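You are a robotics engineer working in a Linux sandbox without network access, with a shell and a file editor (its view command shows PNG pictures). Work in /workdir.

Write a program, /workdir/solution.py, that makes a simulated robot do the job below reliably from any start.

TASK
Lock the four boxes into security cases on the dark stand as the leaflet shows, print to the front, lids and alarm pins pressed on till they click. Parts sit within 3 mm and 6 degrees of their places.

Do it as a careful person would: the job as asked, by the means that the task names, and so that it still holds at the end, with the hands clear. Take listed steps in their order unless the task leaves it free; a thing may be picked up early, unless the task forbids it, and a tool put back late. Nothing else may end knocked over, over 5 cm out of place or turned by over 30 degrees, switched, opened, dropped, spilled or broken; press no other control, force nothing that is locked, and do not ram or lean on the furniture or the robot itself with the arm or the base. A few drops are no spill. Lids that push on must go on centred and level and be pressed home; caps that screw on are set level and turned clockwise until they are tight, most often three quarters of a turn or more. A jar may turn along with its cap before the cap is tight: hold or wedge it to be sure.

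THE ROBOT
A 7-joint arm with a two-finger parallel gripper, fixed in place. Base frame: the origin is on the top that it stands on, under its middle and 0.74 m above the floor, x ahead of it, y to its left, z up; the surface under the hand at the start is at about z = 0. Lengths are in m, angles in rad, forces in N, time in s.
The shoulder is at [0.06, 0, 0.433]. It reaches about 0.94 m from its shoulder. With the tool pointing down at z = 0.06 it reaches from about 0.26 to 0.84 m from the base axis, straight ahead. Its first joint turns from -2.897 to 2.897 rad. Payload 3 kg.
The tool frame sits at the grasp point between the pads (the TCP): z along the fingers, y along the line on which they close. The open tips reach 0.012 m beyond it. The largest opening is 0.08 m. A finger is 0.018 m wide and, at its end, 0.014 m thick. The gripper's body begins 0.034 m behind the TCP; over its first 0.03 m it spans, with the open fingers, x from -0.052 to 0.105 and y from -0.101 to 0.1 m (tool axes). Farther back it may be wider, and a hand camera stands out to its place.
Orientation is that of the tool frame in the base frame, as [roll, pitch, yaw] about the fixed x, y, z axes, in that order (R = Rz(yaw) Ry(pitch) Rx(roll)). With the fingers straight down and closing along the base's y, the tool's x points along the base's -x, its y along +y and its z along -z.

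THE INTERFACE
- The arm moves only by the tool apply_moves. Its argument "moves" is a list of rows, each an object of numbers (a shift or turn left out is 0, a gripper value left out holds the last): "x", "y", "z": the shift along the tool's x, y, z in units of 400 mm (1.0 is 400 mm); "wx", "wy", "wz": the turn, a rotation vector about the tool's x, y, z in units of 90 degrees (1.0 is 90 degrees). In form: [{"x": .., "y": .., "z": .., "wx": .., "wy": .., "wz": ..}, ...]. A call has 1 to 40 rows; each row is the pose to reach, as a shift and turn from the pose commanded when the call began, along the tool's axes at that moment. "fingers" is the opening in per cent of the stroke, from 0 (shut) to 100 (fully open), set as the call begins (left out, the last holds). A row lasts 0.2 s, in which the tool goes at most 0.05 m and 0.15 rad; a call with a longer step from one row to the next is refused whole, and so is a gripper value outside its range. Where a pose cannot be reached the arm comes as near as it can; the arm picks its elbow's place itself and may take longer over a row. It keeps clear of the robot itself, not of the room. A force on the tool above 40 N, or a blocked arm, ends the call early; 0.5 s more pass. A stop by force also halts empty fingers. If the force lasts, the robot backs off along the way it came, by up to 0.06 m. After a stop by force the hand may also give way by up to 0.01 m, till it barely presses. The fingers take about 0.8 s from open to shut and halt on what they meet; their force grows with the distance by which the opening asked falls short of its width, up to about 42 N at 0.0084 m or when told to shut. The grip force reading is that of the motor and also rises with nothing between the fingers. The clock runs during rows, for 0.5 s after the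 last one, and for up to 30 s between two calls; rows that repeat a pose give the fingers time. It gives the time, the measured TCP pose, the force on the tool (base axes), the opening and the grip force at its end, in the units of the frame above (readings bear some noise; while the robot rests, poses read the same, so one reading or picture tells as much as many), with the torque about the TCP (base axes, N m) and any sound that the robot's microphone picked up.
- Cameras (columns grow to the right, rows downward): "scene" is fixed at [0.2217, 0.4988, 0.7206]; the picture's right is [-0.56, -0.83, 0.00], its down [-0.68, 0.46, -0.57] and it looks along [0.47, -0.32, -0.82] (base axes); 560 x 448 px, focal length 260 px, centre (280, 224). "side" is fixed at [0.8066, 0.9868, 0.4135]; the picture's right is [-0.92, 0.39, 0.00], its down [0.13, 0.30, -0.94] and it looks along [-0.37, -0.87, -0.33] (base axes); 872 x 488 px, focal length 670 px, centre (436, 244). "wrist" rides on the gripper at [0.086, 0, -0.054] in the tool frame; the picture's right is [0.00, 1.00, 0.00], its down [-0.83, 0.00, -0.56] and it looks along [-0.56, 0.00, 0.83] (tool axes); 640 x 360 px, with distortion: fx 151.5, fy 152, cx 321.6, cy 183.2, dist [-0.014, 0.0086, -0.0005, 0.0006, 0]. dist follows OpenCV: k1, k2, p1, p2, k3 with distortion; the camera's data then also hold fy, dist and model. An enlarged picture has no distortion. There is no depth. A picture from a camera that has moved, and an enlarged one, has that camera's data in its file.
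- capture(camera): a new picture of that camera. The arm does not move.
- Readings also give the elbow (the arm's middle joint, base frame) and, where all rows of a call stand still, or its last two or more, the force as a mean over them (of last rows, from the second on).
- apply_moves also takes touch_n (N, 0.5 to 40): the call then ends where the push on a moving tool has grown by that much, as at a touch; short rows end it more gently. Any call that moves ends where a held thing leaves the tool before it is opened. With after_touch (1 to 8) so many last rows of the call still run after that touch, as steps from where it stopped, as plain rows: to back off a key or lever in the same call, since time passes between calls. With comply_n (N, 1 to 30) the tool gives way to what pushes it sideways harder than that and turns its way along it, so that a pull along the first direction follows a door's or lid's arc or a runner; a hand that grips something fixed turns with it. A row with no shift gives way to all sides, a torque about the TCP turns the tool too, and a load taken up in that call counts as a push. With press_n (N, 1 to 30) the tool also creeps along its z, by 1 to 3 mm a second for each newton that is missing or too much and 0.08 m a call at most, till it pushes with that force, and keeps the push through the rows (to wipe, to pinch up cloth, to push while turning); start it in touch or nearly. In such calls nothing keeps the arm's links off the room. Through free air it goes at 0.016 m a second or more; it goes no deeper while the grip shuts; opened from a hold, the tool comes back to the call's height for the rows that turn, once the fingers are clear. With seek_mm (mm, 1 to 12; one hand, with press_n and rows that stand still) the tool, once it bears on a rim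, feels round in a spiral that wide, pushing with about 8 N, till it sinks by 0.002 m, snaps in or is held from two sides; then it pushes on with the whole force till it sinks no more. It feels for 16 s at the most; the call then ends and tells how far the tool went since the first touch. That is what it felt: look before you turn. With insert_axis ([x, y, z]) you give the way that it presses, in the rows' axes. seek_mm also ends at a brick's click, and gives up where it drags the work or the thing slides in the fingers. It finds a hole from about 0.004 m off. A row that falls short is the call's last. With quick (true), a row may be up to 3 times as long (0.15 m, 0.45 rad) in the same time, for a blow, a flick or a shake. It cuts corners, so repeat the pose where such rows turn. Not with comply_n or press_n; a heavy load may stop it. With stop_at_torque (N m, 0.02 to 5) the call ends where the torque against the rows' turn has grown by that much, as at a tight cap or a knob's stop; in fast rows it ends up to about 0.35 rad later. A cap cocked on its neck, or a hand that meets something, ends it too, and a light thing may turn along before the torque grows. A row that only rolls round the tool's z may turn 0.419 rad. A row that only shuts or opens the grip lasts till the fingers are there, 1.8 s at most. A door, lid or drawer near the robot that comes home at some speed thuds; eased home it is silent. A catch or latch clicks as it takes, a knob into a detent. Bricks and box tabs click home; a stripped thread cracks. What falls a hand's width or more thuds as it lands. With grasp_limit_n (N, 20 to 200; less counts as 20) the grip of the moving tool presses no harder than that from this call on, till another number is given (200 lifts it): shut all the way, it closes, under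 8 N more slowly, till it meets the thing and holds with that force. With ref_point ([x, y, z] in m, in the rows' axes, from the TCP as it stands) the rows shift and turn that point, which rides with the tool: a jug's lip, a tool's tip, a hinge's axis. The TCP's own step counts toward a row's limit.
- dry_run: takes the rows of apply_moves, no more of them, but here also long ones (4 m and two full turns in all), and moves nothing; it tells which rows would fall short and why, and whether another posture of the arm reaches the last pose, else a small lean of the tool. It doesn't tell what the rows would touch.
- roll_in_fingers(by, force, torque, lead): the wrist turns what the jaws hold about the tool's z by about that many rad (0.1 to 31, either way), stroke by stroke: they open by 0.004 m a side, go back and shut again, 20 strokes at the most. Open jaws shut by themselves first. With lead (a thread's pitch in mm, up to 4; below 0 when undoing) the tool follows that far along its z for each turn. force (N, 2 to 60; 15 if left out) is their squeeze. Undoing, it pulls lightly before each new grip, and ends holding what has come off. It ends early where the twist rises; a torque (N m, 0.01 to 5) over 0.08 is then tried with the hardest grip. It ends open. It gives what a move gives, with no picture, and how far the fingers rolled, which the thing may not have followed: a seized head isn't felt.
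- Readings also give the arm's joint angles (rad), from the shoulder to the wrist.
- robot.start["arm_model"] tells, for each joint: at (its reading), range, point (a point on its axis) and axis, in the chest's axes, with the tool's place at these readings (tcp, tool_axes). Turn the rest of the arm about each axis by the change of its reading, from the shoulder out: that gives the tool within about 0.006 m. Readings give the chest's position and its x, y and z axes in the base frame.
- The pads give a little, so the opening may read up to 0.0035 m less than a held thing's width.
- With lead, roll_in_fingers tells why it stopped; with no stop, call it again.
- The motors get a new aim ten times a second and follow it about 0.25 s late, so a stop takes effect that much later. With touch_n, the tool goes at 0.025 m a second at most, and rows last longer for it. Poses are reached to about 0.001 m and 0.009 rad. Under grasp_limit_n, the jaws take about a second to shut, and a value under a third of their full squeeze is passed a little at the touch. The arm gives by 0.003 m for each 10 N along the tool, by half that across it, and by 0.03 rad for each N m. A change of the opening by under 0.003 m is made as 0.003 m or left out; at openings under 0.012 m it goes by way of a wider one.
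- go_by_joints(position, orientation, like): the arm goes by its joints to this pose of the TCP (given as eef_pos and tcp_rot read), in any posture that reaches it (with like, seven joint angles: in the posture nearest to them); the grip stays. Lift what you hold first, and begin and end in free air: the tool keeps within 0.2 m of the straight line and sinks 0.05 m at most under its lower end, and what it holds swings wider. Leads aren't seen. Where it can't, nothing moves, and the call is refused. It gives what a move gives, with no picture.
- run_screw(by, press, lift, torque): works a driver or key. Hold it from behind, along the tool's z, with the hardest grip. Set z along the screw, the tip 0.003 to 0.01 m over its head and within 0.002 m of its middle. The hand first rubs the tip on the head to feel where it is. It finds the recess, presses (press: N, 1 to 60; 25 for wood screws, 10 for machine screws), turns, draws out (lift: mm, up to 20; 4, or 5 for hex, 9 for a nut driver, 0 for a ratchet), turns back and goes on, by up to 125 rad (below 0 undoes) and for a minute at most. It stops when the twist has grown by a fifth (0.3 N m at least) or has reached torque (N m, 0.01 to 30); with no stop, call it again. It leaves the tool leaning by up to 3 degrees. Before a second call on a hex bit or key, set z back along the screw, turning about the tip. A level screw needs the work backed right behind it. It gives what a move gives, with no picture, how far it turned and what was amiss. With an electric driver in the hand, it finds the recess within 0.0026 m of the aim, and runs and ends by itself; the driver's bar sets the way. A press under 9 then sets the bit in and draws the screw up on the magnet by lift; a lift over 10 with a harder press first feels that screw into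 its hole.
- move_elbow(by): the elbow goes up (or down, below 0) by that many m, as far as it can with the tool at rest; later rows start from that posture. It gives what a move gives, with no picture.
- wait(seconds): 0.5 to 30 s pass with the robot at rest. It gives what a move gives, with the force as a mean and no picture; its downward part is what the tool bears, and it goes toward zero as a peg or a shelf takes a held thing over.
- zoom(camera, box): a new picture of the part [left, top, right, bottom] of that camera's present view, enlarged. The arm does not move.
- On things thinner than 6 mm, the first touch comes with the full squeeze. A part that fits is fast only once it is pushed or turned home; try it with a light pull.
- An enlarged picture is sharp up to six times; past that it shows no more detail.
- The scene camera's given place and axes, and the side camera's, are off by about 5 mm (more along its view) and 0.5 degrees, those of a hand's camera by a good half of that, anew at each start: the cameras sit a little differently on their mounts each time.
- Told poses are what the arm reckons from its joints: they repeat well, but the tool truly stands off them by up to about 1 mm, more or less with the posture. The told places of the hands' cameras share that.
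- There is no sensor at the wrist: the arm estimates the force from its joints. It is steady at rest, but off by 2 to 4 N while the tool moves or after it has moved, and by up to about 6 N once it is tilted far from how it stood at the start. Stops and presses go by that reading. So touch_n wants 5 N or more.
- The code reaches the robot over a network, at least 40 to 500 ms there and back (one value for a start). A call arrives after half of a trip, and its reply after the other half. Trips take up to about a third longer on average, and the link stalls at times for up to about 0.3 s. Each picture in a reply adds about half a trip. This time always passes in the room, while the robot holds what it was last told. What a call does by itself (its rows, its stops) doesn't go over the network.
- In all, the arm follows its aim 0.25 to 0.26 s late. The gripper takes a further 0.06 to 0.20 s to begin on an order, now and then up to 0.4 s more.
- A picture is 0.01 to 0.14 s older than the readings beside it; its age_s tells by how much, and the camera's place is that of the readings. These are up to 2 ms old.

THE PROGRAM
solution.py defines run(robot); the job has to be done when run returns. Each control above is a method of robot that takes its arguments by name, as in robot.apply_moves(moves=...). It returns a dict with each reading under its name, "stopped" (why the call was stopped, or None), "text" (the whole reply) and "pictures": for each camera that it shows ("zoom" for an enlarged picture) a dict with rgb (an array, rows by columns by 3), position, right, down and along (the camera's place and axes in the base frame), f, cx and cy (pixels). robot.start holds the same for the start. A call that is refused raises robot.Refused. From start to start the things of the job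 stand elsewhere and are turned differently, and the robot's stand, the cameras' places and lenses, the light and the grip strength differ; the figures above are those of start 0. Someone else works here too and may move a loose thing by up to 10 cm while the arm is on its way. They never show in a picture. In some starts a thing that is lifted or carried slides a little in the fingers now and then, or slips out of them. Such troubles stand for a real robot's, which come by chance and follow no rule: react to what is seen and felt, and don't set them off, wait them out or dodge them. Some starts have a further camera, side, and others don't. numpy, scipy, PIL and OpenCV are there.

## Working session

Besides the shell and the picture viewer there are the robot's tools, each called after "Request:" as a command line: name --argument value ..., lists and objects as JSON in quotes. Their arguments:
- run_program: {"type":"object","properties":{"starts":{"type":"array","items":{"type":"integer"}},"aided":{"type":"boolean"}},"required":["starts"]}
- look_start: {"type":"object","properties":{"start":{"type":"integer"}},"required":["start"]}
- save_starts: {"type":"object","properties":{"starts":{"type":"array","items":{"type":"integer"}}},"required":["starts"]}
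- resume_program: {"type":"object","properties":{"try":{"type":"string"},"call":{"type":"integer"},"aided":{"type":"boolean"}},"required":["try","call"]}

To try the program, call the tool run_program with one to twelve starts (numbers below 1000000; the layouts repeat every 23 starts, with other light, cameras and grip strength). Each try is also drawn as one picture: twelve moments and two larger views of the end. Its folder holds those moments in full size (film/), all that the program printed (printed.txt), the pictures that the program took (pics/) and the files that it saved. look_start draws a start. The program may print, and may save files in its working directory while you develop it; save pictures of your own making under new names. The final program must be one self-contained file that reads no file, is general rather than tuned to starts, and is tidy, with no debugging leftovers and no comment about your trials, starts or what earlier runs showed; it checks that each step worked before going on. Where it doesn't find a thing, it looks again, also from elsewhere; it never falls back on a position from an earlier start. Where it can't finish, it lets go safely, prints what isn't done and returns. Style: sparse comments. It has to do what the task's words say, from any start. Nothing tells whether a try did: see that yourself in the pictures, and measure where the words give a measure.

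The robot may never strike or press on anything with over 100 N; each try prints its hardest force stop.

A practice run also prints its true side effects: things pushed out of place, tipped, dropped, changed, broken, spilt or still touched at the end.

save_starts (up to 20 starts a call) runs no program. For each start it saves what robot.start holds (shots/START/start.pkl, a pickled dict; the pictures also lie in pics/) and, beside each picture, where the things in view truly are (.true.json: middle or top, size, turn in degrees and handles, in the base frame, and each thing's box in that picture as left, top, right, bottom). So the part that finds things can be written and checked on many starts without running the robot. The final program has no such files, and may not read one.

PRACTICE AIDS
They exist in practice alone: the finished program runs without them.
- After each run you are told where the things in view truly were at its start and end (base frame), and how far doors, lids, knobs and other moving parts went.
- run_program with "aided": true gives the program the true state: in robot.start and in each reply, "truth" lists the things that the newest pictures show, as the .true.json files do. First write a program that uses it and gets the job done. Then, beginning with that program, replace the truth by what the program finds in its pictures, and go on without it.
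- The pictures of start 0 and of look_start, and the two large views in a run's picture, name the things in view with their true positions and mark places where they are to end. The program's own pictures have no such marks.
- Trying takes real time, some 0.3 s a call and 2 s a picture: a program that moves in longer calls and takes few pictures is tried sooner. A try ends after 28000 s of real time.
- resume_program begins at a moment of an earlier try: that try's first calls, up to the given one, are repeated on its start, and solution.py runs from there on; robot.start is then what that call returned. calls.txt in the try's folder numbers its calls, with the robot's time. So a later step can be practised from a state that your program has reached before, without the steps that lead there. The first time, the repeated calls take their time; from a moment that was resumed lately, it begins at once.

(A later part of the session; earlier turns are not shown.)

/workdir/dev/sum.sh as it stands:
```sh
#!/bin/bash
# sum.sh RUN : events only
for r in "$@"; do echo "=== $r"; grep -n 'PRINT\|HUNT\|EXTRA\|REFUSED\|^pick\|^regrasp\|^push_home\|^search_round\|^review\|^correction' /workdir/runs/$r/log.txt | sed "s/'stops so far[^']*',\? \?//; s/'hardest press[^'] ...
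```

Request:
run_program --starts '[239,243,248,234,237,244,247,251,230,231,233,235]'

```text
start 239: the program ran to its end; ended at 914 s after 405 calls; force stops 0; side effects: none; picture: runs/037_start239/film.png
truly, at the start (base frame, m): security case stand middle [0.275, -0.022, 0.013], turned -143.0 degrees; tall security case middle [0.583, 0.155, 0.055], turned -136.0 degrees; face serum box middle [0.191, -0.269, 0.049], turned -135.0 degrees; tall security case middle [0.494, 0.068, 0.055], turned -136.0 degrees; face serum box middle [0.12, -0.339, 0.049], turned -135.0 degrees; wide security case middle [0.528, 0.213, 0.039], turned -136.0 degrees; whitening strips box middle [0.134, -0.212, 0.033], turned -135.0 degrees; wide security case middle [0.438, 0.125, 0.039], turned -136.0 degrees; whitening strips box middle [0.064, -0.283, 0.033], turned -135.0 degrees; short case lid middle [0.488, -0.12, 0.016], turned -136.0 degrees; alarm pin middle [0.0, -0.255, 0.03], turned -135.0 degrees; short case lid middle [0.398, -0.207, 0.016], turned -136.0 degrees; alarm pin middle [0.035, -0.219, 0.03], turned -135.0 degrees; long case lid middle [0.433, -0.062, 0.016], turned -136.0 degrees; alarm pin middle [0.071, -0.184, 0.03], turned -135.0 degrees; long case lid middle [0.343, -0.149, 0.016], turned -136.0 degrees
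truly, at the end (base frame, m): security case stand middle [0.298, -0.026, 0.013], turned -140.0 degrees; tall security case middle [0.273, -0.099, 0.059], turned -139.0 degrees; face serum box middle [0.281, -0.092, 0.057], turned -139.0 degrees; tall security case middle [0.369, -0.019, 0.059], turned -140.0 degrees; face serum box middle [0.378, -0.011, 0.057], turned -140.0 degrees; wide security case middle [0.221, -0.038, 0.043], turned -140.0 degrees; whitening strips box middle [0.326, 0.051, 0.041], turned -141.0 degrees; wide security case middle [0.318, 0.043, 0.043], turned -140.0 degrees; whitening strips box middle [0.231, -0.031, 0.041], turned -139.0 degrees; short case lid middle [0.273, -0.099, 0.114], turned -139.0 degrees; alarm pin middle [0.19, -0.065, 0.085], turned 4.0 degrees; short case lid middle [0.369, -0.019, 0.114], turned -140.0 degrees; alarm pin middle [0.286, 0.016, 0.085], turned -13.0 degrees; long case lid middle [0.221, -0.038, 0.082], turned -140.0 degrees; alarm pin middle [0.35, -0.035, 0.116], turned -60.0 degrees; long case lid middle [0.318, 0.043, 0.082], turned -140.0 degrees
the arm fell short of its aim
All four boxes are locked in their cases.

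start 243: the program ran to its end; ended at 637 s after 308 calls; force stops 0; side effects: none; picture: runs/037_start243/film.png
truly, at the start (base frame, m): security case stand middle [0.45, 0.15, 0.013], turned -134.0 degrees; tall security case middle [0.749, 0.339, 0.055], turned -135.0 degrees; face serum box middle [0.368, -0.092, 0.049], turned -135.0 degrees; tall security case middle [0.66, 0.25, 0.055], turned -135.0 degrees; face serum box middle [0.297, -0.163, 0.049], turned -135.0 degrees; wide security case middle [0.692, 0.395, 0.039], turned -135.0 degrees; whitening strips box middle [0.311, -0.035, 0.033], turned -135.0 degrees; wide security case middle [0.604, 0.307, 0.039], turned -135.0 degrees; whitening strips box middle [0.24, -0.106, 0.033], turned -135.0 degrees; short case lid middle [0.627, 0.024, 0.016], turned -131.0 degrees; alarm pin middle [0.177, -0.078, 0.03], turned -135.0 degrees; short case lid middle [0.545, -0.07, 0.016], turned -131.0 degrees; alarm pin middle [0.212, -0.042, 0.03], turned -135.0 degrees; long case lid middle [0.566, 0.077, 0.016], turned -131.0 degrees; alarm pin middle [0.247, -0.007, 0.03], turned -135.0 degrees; long case lid middle [0.484, -0.018, 0.016], turned -131.0 degrees
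truly, at the end (base frame, m): security case stand middle [0.45, 0.15, 0.013], turned -134.0 degrees; tall security case middle [0.519, 0.164, 0.059], turned -134.0 degrees; face serum box middle [0.441, 0.083, 0.057], turned -133.0 degrees; tall security case middle [0.433, 0.074, 0.059], turned -134.0 degrees; face serum box middle [0.526, 0.172, 0.057], turned -134.0 degrees; wide security case middle [0.462, 0.221, 0.043], turned -134.0 degrees; whitening strips box middle [0.471, 0.229, 0.041], turned -134.0 degrees; wide security case middle [0.375, 0.13, 0.043], turned -134.0 degrees; whitening strips box middle [0.383, 0.138, 0.041], turned -134.0 degrees; short case lid middle [0.433, 0.074, 0.114], turned -134.0 degrees; alarm pin middle [0.502, 0.146, 0.117], turned -116.0 degrees; short case lid middle [0.519, 0.164, 0.114], turned -134.0 degrees; alarm pin middle [0.434, 0.191, 0.085], turned 46.0 degrees; long case lid middle [0.375, 0.13, 0.082], turned -134.0 degrees; alarm pin middle [0.416, 0.056, 0.116], turned -133.0 degrees; long case lid middle [0.462, 0.221, 0.082], turned -134.0 degrees
All four boxes are locked in their cases.

start 248: the program ran to its end; ended at 721 s after 335 calls; force stops 0; side effects: none; picture: runs/037_start248/film.png
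truly, at the start (base frame, m): security case stand middle [0.458, 0.143, 0.013], turned -136.0 degrees; tall security case middle [0.749, 0.339, 0.055], turned -135.0 degrees; face serum box middle [0.368, -0.092, 0.049], turned -135.0 degrees; tall security case middle [0.66, 0.25, 0.055], turned -135.0 degrees; face serum box middle [0.297, -0.163, 0.049], turned -135.0 degrees; wide security case middle [0.692, 0.395, 0.039], turned -135.0 degrees; whitening strips box middle [0.311, -0.035, 0.033], turned -135.0 degrees; wide security case middle [0.604, 0.307, 0.039], turned -135.0 degrees; whitening strips box middle [0.24, -0.106, 0.033], turned -135.0 degrees; short case lid middle [0.652, 0.057, 0.016], turned -135.0 degrees; alarm pin middle [0.177, -0.078, 0.03], turned -135.0 degrees; short case lid middle [0.564, -0.031, 0.016], turned -135.0 degrees; alarm pin middle [0.212, -0.042, 0.03], turned -135.0 degrees; long case lid middle [0.596, 0.114, 0.016], turned -135.0 degrees; alarm pin middle [0.247, -0.007, 0.03], turned -135.0 degrees; long case lid middle [0.507, 0.025, 0.016], turned -135.0 degrees
truly, at the end (base frame, m): security case stand middle [0.458, 0.143, 0.013], turned -136.0 degrees; tall security case middle [0.529, 0.155, 0.059], turned -136.0 degrees; face serum box middle [0.447, 0.077, 0.057], turned -136.0 degrees; tall security case middle [0.438, 0.069, 0.059], turned -136.0 degrees; face serum box middle [0.539, 0.163, 0.057], turned -136.0 degrees; wide security case middle [0.472, 0.213, 0.043], turned -137.0 degrees; whitening strips box middle [0.48, 0.221, 0.041], turned -136.0 degrees; wide security case middle [0.382, 0.126, 0.043], turned -136.0 degrees; whitening strips box middle [0.391, 0.134, 0.041], turned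 -136.0 degrees; short case lid middle [0.652, 0.057, 0.016], turned -135.0 degrees; alarm pin middle [0.177, -0.078, 0.03], turned -135.0 degrees; short case lid middle [0.529, 0.155, 0.114], turned -136.0 degrees; alarm pin middle [0.443, 0.185, 0.085], turned 64.0 degrees; long case lid middle [0.472, 0.213, 0.082], turned -137.0 degrees; alarm pin middle [0.511, 0.138, 0.116], turned -136.0 degrees; long case lid middle [0.382, 0.126, 0.082], turned -136.0 degrees
the part slipped out of the fingers
no grip on the tall lid
no grip on the tall lid
no grip on the tall lid
Not in place: 1 x tall lid, 1 x pin.

start 234: the program ran to its end; ended at 629 s after 282 calls; force stops 0; side effects: none; picture: runs/037_start234/film.png
truly, at the start (base frame, m): security case stand middle [0.185, 0.459, 0.013], turned -94.0 degrees; tall security case middle [0.29, 0.819, 0.055], turned -90.0 degrees; face serum box middle [0.325, 0.245, 0.049], turned -90.0 degrees; tall security case middle [0.29, 0.694, 0.055], turned -90.0 degrees; face serum box middle [0.325, 0.145, 0.049], turned -90.0 degrees; wide security case middle [0.21, 0.819, 0.039], turned -90.0 degrees; whitening strips box middle [0.245, 0.245, 0.033], turned -90.0 degrees; wide security case middle [0.21, 0.694, 0.039], turned -90.0 degrees; whitening strips box middle [0.245, 0.145, 0.033], turned -90.0 degrees; short case lid middle [0.43, 0.534, 0.016], turned -98.0 degrees; alarm pin middle [0.18, 0.12, 0.03], turned -90.0 degrees; short case lid middle [0.412, 0.411, 0.016], turned -98.0 degrees; alarm pin middle [0.18, 0.17, 0.03], turned -90.0 degrees; long case lid middle [0.351, 0.546, 0.016], turned -98.0 degrees; alarm pin middle [0.18, 0.22, 0.03], turned -90.0 degrees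; long case lid middle [0.333, 0.422, 0.016], turned -98.0 degrees
truly, at the end (base frame, m): security case stand middle [0.185, 0.459, 0.013], turned -94.0 degrees; tall security case middle [0.23, 0.516, 0.059], turned -94.0 degrees; face serum box middle [0.221, 0.402, 0.057], turned -94.0 degrees; tall security case middle [0.221, 0.39, 0.059], turned -93.0 degrees; face serum box middle [0.23, 0.526, 0.057], turned -94.0 degrees; wide security case middle [0.149, 0.521, 0.043], turned -94.0 degrees; whitening strips box middle [0.141, 0.407, 0.041], turned -95.0 degrees; wide security case middle [0.14, 0.396, 0.043], turned -94.0 degrees; whitening strips box middle [0.151, 0.53, 0.041], turned -93.0 degrees; short case lid middle [0.221, 0.39, 0.114], turned -93.0 degrees; alarm pin middle [0.228, 0.491, 0.117], turned -53.0 degrees; short case lid middle [0.23, 0.516, 0.114], turned -93.0 degrees; alarm pin middle [0.22, 0.365, 0.117], turned -34.0 degrees; long case lid middle [0.149, 0.521, 0.082], turned -94.0 degrees; alarm pin middle [0.147, 0.48, 0.084], turned 6.0 degrees; long case lid middle [0.14, 0.396, 0.082], turned -94.0 degrees
All four boxes are locked in their cases.

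start 237: the program ran to its end; ended at 566 s after 288 calls; force stops 0; side effects: none; picture: runs/037_start237/film.png
truly, at the start (base frame, m): security case stand middle [0.231, 0.478, 0.013], turned -86.0 degrees; tall security case middle [0.293, 0.816, 0.055], turned -95.0 degrees; face serum box middle [0.325, 0.255, 0.049], turned -87.0 degrees; tall security case middle [0.282, 0.691, 0.055], turned -95.0 degrees; face serum box middle [0.329, 0.155, 0.049], turned -87.0 degrees; wide security case middle [0.213, 0.823, 0.039], turned -95.0 degrees; whitening strips box middle [0.245, 0.251, 0.033], turned -87.0 degrees; wide security case middle [0.202, 0.698, 0.039], turned -95.0 degrees; whitening strips box middle [0.25, 0.151, 0.033], turned -87.0 degrees; short case lid middle [0.445, 0.529, 0.016], turned -90.0 degrees; alarm pin middle [0.186, 0.123, 0.03], turned -87.0 degrees; short case lid middle [0.445, 0.404, 0.016], turned -90.0 degrees; alarm pin middle [0.183, 0.173, 0.03], turned -87.0 degrees; long case lid middle [0.365, 0.529, 0.016], turned -90.0 degrees; alarm pin middle [0.181, 0.223, 0.03], turned -87.0 degrees; long case lid middle [0.365, 0.404, 0.016], turned -90.0 degrees
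truly, at the end (base frame, m): security case stand middle [0.231, 0.478, 0.013], turned -86.0 degrees; tall security case middle [0.267, 0.539, 0.059], turned -86.0 degrees; face serum box middle [0.273, 0.428, 0.057], turned -86.0 degrees; tall security case middle [0.275, 0.415, 0.059], turned -86.0 degrees; face serum box middle [0.266, 0.55, 0.057], turned -87.0 degrees; wide security case middle [0.187, 0.534, 0.043], turned -86.0 degrees; whitening strips box middle [0.195, 0.421, 0.041], turned -88.0 degrees; wide security case middle [0.195, 0.409, 0.043], turned -87.0 degrees; whitening strips box middle [0.185, 0.545, 0.041], turned -86.0 degrees; short case lid middle [0.267, 0.539, 0.114], turned -86.0 degrees; alarm pin middle [0.276, 0.39, 0.117], turned -46.0 degrees; short case lid middle [0.275, 0.415, 0.114], turned -86.0 degrees; alarm pin middle [0.268, 0.514, 0.117], turned -27.0 degrees; long case lid middle [0.195, 0.409, 0.082], turned -87.0 degrees; alarm pin middle [0.19, 0.493, 0.084], turned 15.0 degrees; long case lid middle [0.187, 0.534, 0.082], turned -86.0 degrees
All four boxes are locked in their cases.

start 244: the program ran to its end; ended at 1407 s after 645 calls; force stops 6, the hardest at 43 N; side effects: none; picture: runs/037_start244/film.png
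truly, at the start (base frame, m): security case stand middle [0.195, 0.458, 0.013], turned -93.0 degrees; tall security case middle [0.29, 0.819, 0.055], turned -90.0 degrees; face serum box middle [0.325, 0.245, 0.049], turned -90.0 degrees; tall security case middle [0.29, 0.694, 0.055], turned -90.0 degrees; face serum box middle [0.325, 0.145, 0.049], turned -90.0 degrees; wide security case middle [0.21, 0.819, 0.039], turned -90.0 degrees; whitening strips box middle [0.245, 0.245, 0.033], turned -90.0 degrees; wide security case middle [0.21, 0.694, 0.039], turned -90.0 degrees; whitening strips box middle [0.245, 0.145, 0.033], turned -90.0 degrees; short case lid middle [0.429, 0.519, 0.016], turned -100.0 degrees; short case lid middle [0.407, 0.396, 0.016], turned -100.0 degrees; alarm pin middle [0.18, 0.17, 0.03], turned -90.0 degrees; long case lid middle [0.35, 0.533, 0.016], turned -100.0 degrees; alarm pin middle [0.18, 0.22, 0.03], turned -90.0 degrees; long case lid middle [0.328, 0.41, 0.016], turned -100.0 degrees; alarm pin middle [0.18, 0.27, 0.03], turned -90.0 degrees
truly, at the end (base frame, m): security case stand middle [0.195, 0.459, 0.013], turned -93.0 degrees; tall security case middle [0.237, 0.515, 0.059], turned -94.0 degrees; face serum box middle [0.232, 0.403, 0.057], turned -93.0 degrees; tall security case middle [0.232, 0.391, 0.059], turned -93.0 degrees; face serum box middle [0.237, 0.525, 0.057], turned -93.0 degrees; wide security case middle [0.159, 0.52, 0.043], turned -93.0 degrees; whitening strips box middle [0.153, 0.406, 0.041], turned -94.0 degrees; wide security case middle [0.152, 0.394, 0.043], turned -93.0 degrees; whitening strips box middle [0.158, 0.532, 0.041], turned -93.0 degrees; short case lid middle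 [0.232, 0.391, 0.114], turned -93.0 degrees; alarm pin middle [0.18, 0.12, 0.03], turned -90.0 degrees; short case lid middle [0.237, 0.515, 0.114], turned -94.0 degrees; alarm pin middle [0.231, 0.366, 0.117], turned -34.0 degrees; long case lid middle [0.158, 0.521, 0.089], turned -91.0 degrees; alarm pin middle [0.236, 0.49, 0.116], turned -74.0 degrees; long case lid middle [0.152, 0.394, 0.082], turned -93.0 degrees
the part slipped out of the fingers
the part slipped out of the fingers
the wide lid does not click
the wide lid does not click
the wide lid does not click
the wide lid does not click
the wide lid does not click
the wide lid does not click
the wide lid does not click
the wide lid does not click
the arm fell short of its aim
the arm fell short of its aim
the arm fell short of its aim
the arm fell short of its aim
the arm fell short of its aim
Not in place: 1 x wide lid, 1 x pin.

start 247: the program ran to its end; ended at 694 s after 302 calls; force stops 0; side effects: none; picture: runs/037_start247/film.png
truly, at the start (base frame, m): security case stand middle [0.208, 0.476, 0.013], turned -88.0 degrees; tall security case middle [0.288, 0.818, 0.055], turned -86.0 degrees; face serum box middle [0.325, 0.245, 0.049], turned -90.0 degrees; tall security case middle [0.297, 0.694, 0.055], turned -86.0 degrees; face serum box middle [0.325, 0.145, 0.049], turned -90.0 degrees; wide security case middle [0.208, 0.813, 0.039], turned -86.0 degrees; whitening strips box middle [0.245, 0.245, 0.033], turned -90.0 degrees; wide security case middle [0.218, 0.688, 0.039], turned -86.0 degrees; whitening strips box middle [0.245, 0.145, 0.033], turned -90.0 degrees; short case lid middle [0.414, 0.512, 0.016], turned -87.0 degrees; alarm pin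 middle [0.18, 0.12, 0.03], turned -90.0 degrees; short case lid middle [0.421, 0.387, 0.016], turned -87.0 degrees; alarm pin middle [0.18, 0.17, 0.03], turned -90.0 degrees; long case lid middle [0.334, 0.508, 0.016], turned -87.0 degrees; alarm pin middle [0.18, 0.22, 0.03], turned -90.0 degrees; long case lid middle [0.341, 0.383, 0.016], turned -87.0 degrees
truly, at the end (base frame, m): security case stand middle [0.208, 0.476, 0.013], turned -88.0 degrees; tall security case middle [0.245, 0.537, 0.059], turned -88.0 degrees; face serum box middle [0.25, 0.423, 0.057], turned -87.0 degrees; tall security case middle [0.251, 0.412, 0.059], turned -88.0 degrees; face serum box middle [0.244, 0.548, 0.057], turned -88.0 degrees; wide security case middle [0.166, 0.533, 0.043], turned -88.0 degrees; whitening strips box middle [0.17, 0.42, 0.041], turned -89.0 degrees; wide security case middle [0.169, 0.408, 0.043], turned -88.0 degrees; whitening strips box middle [0.166, 0.544, 0.041], turned -88.0 degrees; short case lid middle [0.251, 0.412, 0.114], turned -88.0 degrees; alarm pin middle [0.252, 0.387, 0.117], turned -48.0 degrees; short case lid middle [0.245, 0.537, 0.114], turned -88.0 degrees; alarm pin middle [0.246, 0.512, 0.117], turned -48.0 degrees; long case lid middle [0.169, 0.408, 0.082], turned -89.0 degrees; alarm pin middle [0.168, 0.492, 0.084], turned 13.0 degrees; long case lid middle [0.166, 0.533, 0.082], turned -87.0 degrees
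All four boxes are locked in their cases.

start 251: the program ran to its end; ended at 626 s after 285 calls; force stops 0; side effects: none; picture: runs/037_start251/film.png
truly, at the start (base frame, m): security case stand middle [0.222, 0.475, 0.013], turned -88.0 degrees; tall security case middle [0.29, 0.819, 0.055], turned -90.0 degrees; face serum box middle [0.318, 0.253, 0.049], turned -86.0 degrees; tall security case middle [0.29, 0.694, 0.055], turned -90.0 degrees; face serum box middle [0.326, 0.153, 0.049], turned -86.0 degrees; wide security case middle [0.21, 0.819, 0.039], turned -90.0 degrees; whitening strips box middle [0.239, 0.247, 0.033], turned -86.0 degrees; wide security case middle [0.21, 0.694, 0.039], turned -90.0 degrees; whitening strips box middle [0.246, 0.147, 0.033], turned -86.0 degrees; short case lid middle [0.435, 0.547, 0.016], turned -93.0 degrees; alarm pin middle [0.183, 0.117, 0.03], turned -86.0 degrees; short case lid middle [0.429, 0.422, 0.016], turned -93.0 degrees; alarm pin middle [0.18, 0.167, 0.03], turned -86.0 degrees; long case lid middle [0.355, 0.551, 0.016], turned -93.0 degrees; alarm pin middle [0.176, 0.217, 0.03], turned -86.0 degrees; long case lid middle [0.349, 0.426, 0.016], turned -93.0 degrees
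truly, at the end (base frame, m): security case stand middle [0.222, 0.475, 0.013], turned -88.0 degrees; tall security case middle [0.26, 0.535, 0.059], turned -88.0 degrees; face serum box middle [0.264, 0.422, 0.057], turned -88.0 degrees; tall security case middle [0.263, 0.41, 0.059], turned -88.0 degrees; face serum box middle [0.258, 0.546, 0.057], turned -88.0 degrees; wide security case middle [0.18, 0.533, 0.043], turned -88.0 degrees; whitening strips box middle [0.184, 0.419, 0.041], turned -88.0 degrees; wide security case middle [0.184, 0.408, 0.043], turned -88.0 degrees; whitening strips box middle [0.178, 0.544, 0.041], turned -89.0 degrees; short case lid middle [0.26, 0.535, 0.114], turned -88.0 degrees; alarm pin middle [0.264, 0.385, 0.117], turned -49.0 degrees; short case lid middle [0.263, 0.41, 0.114], turned -88.0 degrees; alarm pin middle [0.26, 0.51, 0.117], turned -28.0 degrees; long case lid middle [0.184, 0.408, 0.082], turned -88.0 degrees; alarm pin middle [0.181, 0.492, 0.084], turned 31.0 degrees; long case lid middle [0.18, 0.533, 0.082], turned -88.0 degrees
All four boxes are locked in their cases.

start 230: the program ran to its end; ended at 627 s after 283 calls; force stops 0; side effects: none; picture: runs/037_start230/film.png
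truly, at the start (base frame, m): security case stand middle [0.472, 0.194, 0.013], turned -148.0 degrees; tall security case middle [0.784, 0.374, 0.055], turned -135.0 degrees; face serum box middle [0.403, -0.057, 0.049], turned -135.0 degrees; tall security case middle [0.696, 0.286, 0.055], turned -135.0 degrees; face serum box middle [0.332, -0.127, 0.049], turned -135.0 degrees; wide security case middle [0.728, 0.43, 0.039], turned -135.0 degrees; whitening strips box middle [0.346, 0.0, 0.033], turned -135.0 degrees; wide security case middle [0.639, 0.342, 0.039], turned -135.0 degrees; whitening strips box middle [0.276, -0.071, 0.033], turned -135.0 degrees; short case lid middle [0.692, 0.077, 0.016], turned -138.0 degrees; alarm pin middle [0.212, -0.042, 0.03], turned -135.0 degrees; short case lid middle [0.6, -0.007, 0.016], turned -138.0 degrees; alarm pin middle [0.247, -0.007, 0.03], turned -135.0 degrees; long case lid middle [0.638, 0.136, 0.016], turned -138.0 degrees; alarm pin middle [0.283, 0.028, 0.03], turned -135.0 degrees; long case lid middle [0.546, 0.052, 0.016], turned -138.0 degrees
truly, at the end (base frame, m): security case stand middle [0.472, 0.194, 0.013], turned -148.0 degrees; tall security case middle [0.543, 0.191, 0.059], turned -148.0 degrees; face serum box middle [0.447, 0.133, 0.057], turned -148.0 degrees; tall security case middle [0.438, 0.126, 0.059], turned -148.0 degrees; face serum box middle [0.553, 0.197, 0.057], turned -148.0 degrees; wide security case middle [0.501, 0.259, 0.043], turned -148.0 degrees; whitening strips box middle [0.405, 0.199, 0.041], turned -148.0 degrees; wide security case middle [0.395, 0.193, 0.043], turned -148.0 degrees; whitening strips box middle [0.511, 0.265, 0.041], turned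 -148.0 degrees; short case lid middle [0.438, 0.126, 0.114], turned -148.0 degrees; alarm pin middle [0.522, 0.178, 0.117], turned -148.0 degrees; short case lid middle [0.543, 0.191, 0.114], turned -148.0 degrees; alarm pin middle [0.416, 0.112, 0.117], turned -128.0 degrees; long case lid middle [0.395, 0.193, 0.082], turned -148.0 degrees; alarm pin middle [0.466, 0.237, 0.084], turned -68.0 degrees; long case lid middle [0.501, 0.259, 0.082], turned -148.0 degrees
All four boxes are locked in their cases.

start 231: the program ran to its end; ended at 919 s after 358 calls; force stops 0; side effects: none; picture: runs/037_start231/film.png
truly, at the start (base frame, m): security case stand middle [0.429, -0.199, 0.013], turned 178.0 degrees; tall security case middle [0.769, -0.29, 0.055], turned 180.0 degrees; face serum box middle [0.198, -0.323, 0.049], turned -178.0 degrees; tall security case middle [0.644, -0.29, 0.055], turned 180.0 degrees; face serum box middle [0.098, -0.327, 0.049], turned -178.0 degrees; wide security case middle [0.769, -0.21, 0.039], turned 180.0 degrees; whitening strips box middle [0.195, -0.243, 0.033], turned -178.0 degrees; wide security case middle [0.644, -0.21, 0.039], turned 180.0 degrees; whitening strips box middle [0.095, -0.247, 0.033], turned -178.0 degrees; short case lid middle [0.48, -0.436, 0.016], turned 179.0 degrees; alarm pin middle [0.068, -0.183, 0.03], turned -178.0 degrees; short case lid middle [0.355, -0.433, 0.016], turned 179.0 degrees; alarm pin middle [0.118, -0.181, 0.03], turned -178.0 degrees; long case lid middle [0.482, -0.356, 0.016], turned 179.0 degrees; alarm pin middle [0.168, -0.179, 0.03], turned -178.0 degrees; long case lid middle [0.357, -0.353, 0.016], turned 179.0 degrees
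truly, at the end (base frame, m): security case stand middle [0.429, -0.199, 0.013], turned 178.0 degrees; tall security case middle [0.487, -0.24, 0.059], turned 178.0 degrees; face serum box middle [0.373, -0.238, 0.057], turned 178.0 degrees; tall security case middle [0.361, -0.237, 0.059], turned 179.0 degrees; face serum box middle [0.499, -0.239, 0.057], turned 178.0 degrees; wide security case middle [0.489, -0.16, 0.043], turned 178.0 degrees; whitening strips box middle [0.5, -0.16, 0.041], turned 178.0 degrees; wide security case middle [0.364, -0.157, 0.043], turned 178.0 degrees; whitening strips box middle [0.375, -0.158, 0.041], turned 178.0 degrees; short case lid middle [0.361, -0.237, 0.114], turned 179.0 degrees; alarm pin middle [0.462, -0.239, 0.117], turned -141.0 degrees; short case lid middle [0.487, -0.24, 0.114], turned 179.0 degrees; alarm pin middle [0.336, -0.236, 0.117], turned -161.0 degrees; long case lid middle [0.489, -0.16, 0.082], turned 178.0 degrees; alarm pin middle [0.323, -0.156, 0.084], turned -81.0 degrees; long case lid middle [0.364, -0.157, 0.082], turned 179.0 degrees
the part slipped out of the fingers
the part slipped out of the fingers
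All four boxes are locked in their cases.

start 233: the program ran to its end; ended at 726 s after 347 calls; force stops 0; side effects: none; picture: runs/037_start233/film.png
truly, at the start (base frame, m): security case stand middle [0.493, 0.169, 0.013], turned -133.0 degrees; tall security case middle [0.778, 0.385, 0.055], turned -128.0 degrees; face serum box middle [0.412, -0.054, 0.049], turned -133.0 degrees; tall security case middle [0.702, 0.285, 0.055], turned -128.0 degrees; face serum box middle [0.344, -0.127, 0.049], turned -133.0 degrees; wide security case middle [0.714, 0.433, 0.039], turned -128.0 degrees; whitening strips box middle [0.354, 0.0, 0.033], turned -133.0 degrees; wide security case middle [0.638, 0.334, 0.039], turned -128.0 degrees; whitening strips box middle [0.286, -0.073, 0.033], turned -133.0 degrees; short case lid middle [0.689, 0.059, 0.016], turned -135.0 degrees; alarm pin middle [0.221, -0.047, 0.03], turned -133.0 degrees; short case lid middle [0.6, -0.029, 0.016], turned -135.0 degrees; alarm pin middle [0.255, -0.01, 0.03], turned -133.0 degrees; long case lid middle [0.632, 0.116, 0.016], turned -135.0 degrees; alarm pin middle [0.289, 0.026, 0.03], turned -133.0 degrees; long case lid middle [0.544, 0.027, 0.016], turned -135.0 degrees
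truly, at the end (base frame, m): security case stand middle [0.493, 0.169, 0.013], turned -133.0 degrees; tall security case middle [0.564, 0.185, 0.059], turned -132.0 degrees; face serum box middle [0.484, 0.102, 0.057], turned -133.0 degrees; tall security case middle [0.476, 0.093, 0.059], turned -133.0 degrees; face serum box middle [0.572, 0.193, 0.057], turned -132.0 degrees; wide security case middle [0.504, 0.239, 0.043], turned -133.0 degrees; whitening strips box middle [0.428, 0.155, 0.041], turned -133.0 degrees; wide security case middle [0.419, 0.147, 0.043], turned -133.0 degrees; whitening strips box middle [0.512, 0.248, 0.041], turned -133.0 degrees; short case lid middle [0.476, 0.093, 0.114], turned -133.0 degrees; alarm pin middle [0.476, 0.209, 0.085], turned 70.0 degrees; short case lid middle [0.564, 0.185, 0.114], turned -133.0 degrees; alarm pin middle [0.547, 0.166, 0.117], turned -112.0 degrees; long case lid middle [0.504, 0.239, 0.082], turned -133.0 degrees; alarm pin middle [0.459, 0.075, 0.116], turned -113.0 degrees; long case lid middle [0.419, 0.147, 0.082], turned -133.0 degrees
the part slipped out of the fingers
All four boxes are locked in their cases.

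start 235: the program ran to its end; ended at 712 s after 331 calls; force stops 0; side effects: none; picture: runs/037_start235/film.png
truly, at the start (base frame, m): security case stand middle [0.427, -0.194, 0.013], turned 179.0 degrees; tall security case middle [0.765, -0.301, 0.055], turned 179.0 degrees; face serum box middle [0.195, -0.325, 0.049], turned -180.0 degrees; tall security case middle [0.64, -0.3, 0.055], turned 179.0 degrees; face serum box middle [0.095, -0.325, 0.049], turned -180.0 degrees; wide security case middle [0.766, -0.221, 0.039], turned 179.0 degrees; whitening strips box middle [0.195, -0.245, 0.033], turned -180.0 degrees; wide security case middle [0.641, -0.22, 0.039], turned 179.0 degrees; whitening strips box middle [0.095, -0.245, 0.033], turned -180.0 degrees; short case lid middle [0.5, -0.423, 0.016], turned -175.0 degrees; alarm pin middle [0.07, -0.18, 0.03], turned 180.0 degrees; short case lid middle [0.376, -0.433, 0.016], turned -175.0 degrees; alarm pin middle [0.12, -0.18, 0.03], turned -180.0 degrees; long case lid middle [0.494, -0.343, 0.016], turned -175.0 degrees; alarm pin middle [0.17, -0.18, 0.03], turned -180.0 degrees; long case lid middle [0.369, -0.354, 0.016], turned -175.0 degrees
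truly, at the end (base frame, m): security case stand middle [0.427, -0.194, 0.013], turned 179.0 degrees; tall security case middle [0.487, -0.235, 0.059], turned 179.0 degrees; face serum box middle [0.373, -0.234, 0.057], turned 180.0 degrees; tall security case middle [0.361, -0.234, 0.059], turned 180.0 degrees; face serum box middle [0.498, -0.236, 0.057], turned 179.0 degrees; wide security case middle [0.487, -0.155, 0.043], turned 179.0 degrees; whitening strips box middle [0.498, -0.155, 0.041], turned 179.0 degrees; wide security case middle [0.362, -0.154, 0.043], turned 179.0 degrees; whitening strips box middle [0.373, -0.155, 0.041], turned 180.0 degrees; short case lid middle [0.361, -0.234, 0.114], turned 180.0 degrees; alarm pin middle [0.336, -0.234, 0.117], turned -141.0 degrees; short case lid middle [0.487, -0.235, 0.114], turned 179.0 degrees; alarm pin middle [0.462, -0.235, 0.117], turned -161.0 degrees; long case lid middle [0.362, -0.154, 0.082], turned 180.0 degrees; alarm pin middle [0.321, -0.153, 0.084], turned -81.0 degrees; long case lid middle [0.487, -0.155, 0.082], turned 179.0 degrees
the part slipped out of the fingers
All four boxes are locked in their cases.
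```

```bash
cd /workdir; dev/sum.sh 037_start248 037_start244 037_start239 | cut -c1-170
```

```text
=== 037_start248
58:review 
96:pick wide case cost 0.92
115:pick wide case cost 1.09
133:pick wide lid cost 0.09 ASIDE up [0. 0. 1.] at [665. 363.  23.]
152:pick tall case cost 0.01
172:pick tall case cost 0.01
191:pick tall box cost 0.28
210:pick tall box cost 0.42
230:pick wide box cost 1.29
238:  #129 go_by_joints REFUSED it found no way there; nothing moved
239:  #130 go_by_joints REFUSED it found no way there; nothing moved
253:pick wide box cost 0.74
262:  #149 go_by_joints REFUSED it found no way there; nothing moved
276:pick wide lid cost 0.47
299:pick wide lid cost 0.03
323:pick tall lid cost 0.64
332:  #201 EXTRA stopped in row 4: the held thing left the tool; the commanded pose is now the measured one ['stopped in row 4: the held thing left th
334:PRINT the part slipped out of the fingers
338:search_round tall lid [658.  66.   0.]
352:  HUNT [46, 47, 48] tall lid 0.77 at [659.  65.  16.] up [-0.01 -0.01  1.  ] ceil 0.045 cpu 27
355:  HUNT [46, 47, 48, 49, 50] tall lid 0.78 at [659.  65.  17.] up [-0.01 -0.04  1.  ] ceil 0.017 cpu 18
359:review 
390:regrasp tall lid direct inf
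391:PRINT no grip on the tall lid
395:review 
427:regrasp tall lid direct inf
428:PRINT no grip on the tall lid
432:review 
462:regrasp tall lid direct inf
463:PRINT no grip on the tall lid
467:review 
499:pick tall lid cost 0.64
521:pick pin cost 0.80
547:pick pin cost 0.47
568:pick pin cost 1.03
577:  #323 go_by_joints REFUSED it found no way there; nothing moved
594:PRINT Not in place: 1 x tall lid, 1 x pin.
596:correction [-0.4 -4.5  0.9 -8.1  3.5  0.5]
=== 037_start244
70:review 
99:pick wide case cost 1.74
119:pick wide case cost 1.10
139:pick wide lid cost 0.12 ASIDE up [0. 0. 1.] at [215. 718.  23.]
158:pick tall case cost 0.72
180:pick tall case cost 0.04
200:pick tall box cost 0.31
219:pick tall box cost 0.08
238:pick wide box cost 0.27
258:pick wide box cost 1.46
281:pick wide lid cost 0.16
289:  #162 EXTRA stopped in row 5: the held thing left the tool; the commanded pose is now the measured one ['stopped in row 5: the held thing left th
291:PRINT the part slipped out of the fingers
295:search_round wide lid [351. 544.   0.]
308:  HUNT [43, 44, 45] wide lid 0.65 at [350. 546.  17.] up [ 0.01  0.09 -1.  ] ceil 0.045 cpu 31
311:  HUNT [43, 44, 45, 46, 47] wide lid 0.83 at [352. 546.  18.] up [-0.    0.05  1.  ] ceil 0.023 cpu 21
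315:review 
342:regrasp wide lid direct inf
344:pick wide lid cost 0.20 ASIDE up [0. 0. 1.] at [ -6. 474.   7.]
362:pick wide lid cost 0.07
369:  #203 EXTRA stopped in row 4: the held thing left the tool; the commanded pose is now the measured one ['stopped in row 4: the held thing left th
371:PRINT the part slipped out of the fingers
375:search_round wide lid [ -8. 474.   0.]
382:  HUNT [58, 59, 60] wide lid 0.73 at [ -8. 480.  11.] up [ 0.02 -0.1  -0.99] ceil 0.045 cpu 30
385:  HUNT [58, 59, 60, 61, 62] wide lid 0.72 at [ -8. 480.  10.] up [ 0.04 -0.05 -1.  ] ceil 0.016 cpu 20
389:review 
421:regrasp wide lid direct inf
423:pick wide lid cost 2.55 ASIDE up [1. 0. 0.] at [439. -42.  41.]
436:  #238 EXTRA stopped in row 7: the force on the tool changed by as much as was asked; the commanded pose now lies on the row's line, as far along 
443:pick wide lid cost 2.26
474:push_home wide lid
479:  #273 EXTRA stopped in row 3: the force on the tool changed by as much as was asked; the commanded pose now lies on the row's line, as far along 
482:PRINT the wide lid does not click
486:review 
513:push_home wide lid
517:  #288 EXTRA stopped in row 3: the force on the tool changed by as much as was asked; the commanded pose now lies on the row's line, as far along 
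520:PRINT the wide lid does not click
524:review 
551:push_home wide lid
558:  #304 EXTRA stopped in row 2: the force on the tool passed its limit at 43 N (the readings are from after the stop); the commanded pose is now th
562:PRINT the wide lid does not click
566:review 
593:push_home wide lid
600:  #321 EXTRA stopped in row 1: the force on the tool passed its limit at 43 N (the readings are from after the stop); the commanded pose is now th
604:PRINT the wide lid does not click
608:review 
631:push_home wide lid
638:  #338 EXTRA stopped in row 2: the force on the tool passed its limit at 43 N (the readings are from after the stop); the commanded pose is now th
642:PRINT the wide lid does not click
646:review 
672:push_home wide lid
679:  #355 EXTRA stopped in row 2: the force on the tool passed its limit at 42 N (the readings are from after the stop); the commanded pose is now th
683:PRINT the wide lid does not click
687:review 
715:push_home wide lid
722:  #372 EXTRA stopped in row 1: the force on the tool passed its limit at 41 N (the readings are from after the stop); the commanded pose is now th
726:PRINT the wide lid does not click
730:review 
757:push_home wide lid
764:  #389 EXTRA stopped in row 1: the force on the tool passed its limit at 42 N (the readings are from after the stop); the commanded pose is now th
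768:PRINT the wide lid does not click
772:review 
798:pick wide lid cost 0.05
812:PRINT the arm fell short of its aim
828:review 
855:pick wide lid cost 0.37
871:PRINT the arm fell short of its aim
886:review 
918:pick wide lid cost 0.14
931:PRINT the arm fell short of its aim
=== 037_start239
69:review 
119:review 
160:review 
191:pick wide case cost 1.05
205:  #67 EXTRA stopped in row 3: the force on the tool changed by as much as was asked; the commanded pose now lies on the row's line, as far along a
212:pick wide case cost 0.94
225:  #81 EXTRA stopped in row 3: the force on the tool changed by as much as was asked; the commanded pose now lies on the row's line, as far along a
231:pick wide lid cost 0.32 ASIDE up [0. 0. 1.] at [544. 222.  23.]
249:pick wide lid cost 0.23 ASIDE up [-0. -0.  1.] at [501. 181.  22.]
264:  #111 EXTRA stopped in row 6: the force on the tool changed by as much as was asked; the commanded pose now lies on the row's line, as far along 
271:pick tall case cost 0.70
288:  #129 EXTRA stopped in row 3: the force on the tool changed by as much as was asked; the commanded pose now lies on the row's line, as far along 
295:pick tall case cost 0.11
317:pick tall box cost 1.07
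338:pick tall box cost 0.82
361:pick wide box cost 2.30
372:  #192 go_by_joints REFUSED it found no way there; nothing moved
380:  #199 EXTRA stopped in row 4: the force on the tool changed by as much as was asked; the commanded pose now lies on the row's line, as far along 
394:  #208 EXTRA None ["out of reach, approached as far as the arm can: row 4 (row 4: the arm would meet the robot's body; short by 0.007 m and 0.0 ra
397:  #210 EXTRA None ['out of reach, approached as far as the arm can: row 3 (row 3: joint 4 at its end (1 is at the shoulder); short by 0.007 m and 
402:pick wide box cost 2.58
410:  #219 go_by_joints REFUSED it found no way there; nothing moved
412:  #222 EXTRA stopped in row 2: the arm was blocked (arm near the robot's body); the commanded pose is now the measured one ["stopped in row 2: the
414:PRINT the arm fell short of its aim
418:  #224 go_by_joints REFUSED it found no way there; nothing moved
429:review 
458:pick wide box cost 0.64
479:pick wide lid cost 1.09
489:  #268 go_by_joints REFUSED it found no way there; nothing moved
490:  #270 go_by_joints REFUSED it found no way there; nothing moved
491:  #271 go_by_joints REFUSED it found no way there; nothing moved
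506:pick wide lid cost 0.22
527:pick tall lid cost 0.74
549:pick tall lid cost 0.80
571:pick pin cost 2.75
579:  #336 go_by_joints REFUSED it found no way there; nothing moved
580:  #338 go_by_joints REFUSED it found no way there; nothing moved
595:pick pin cost 1.43
620:pick pin cost 1.49
645:pick pin cost 0.77
672:PRINT All four boxes are locked in their cases.
674:correction [-2.   0.8  2.2 -3.8  0.6  4.9]
```

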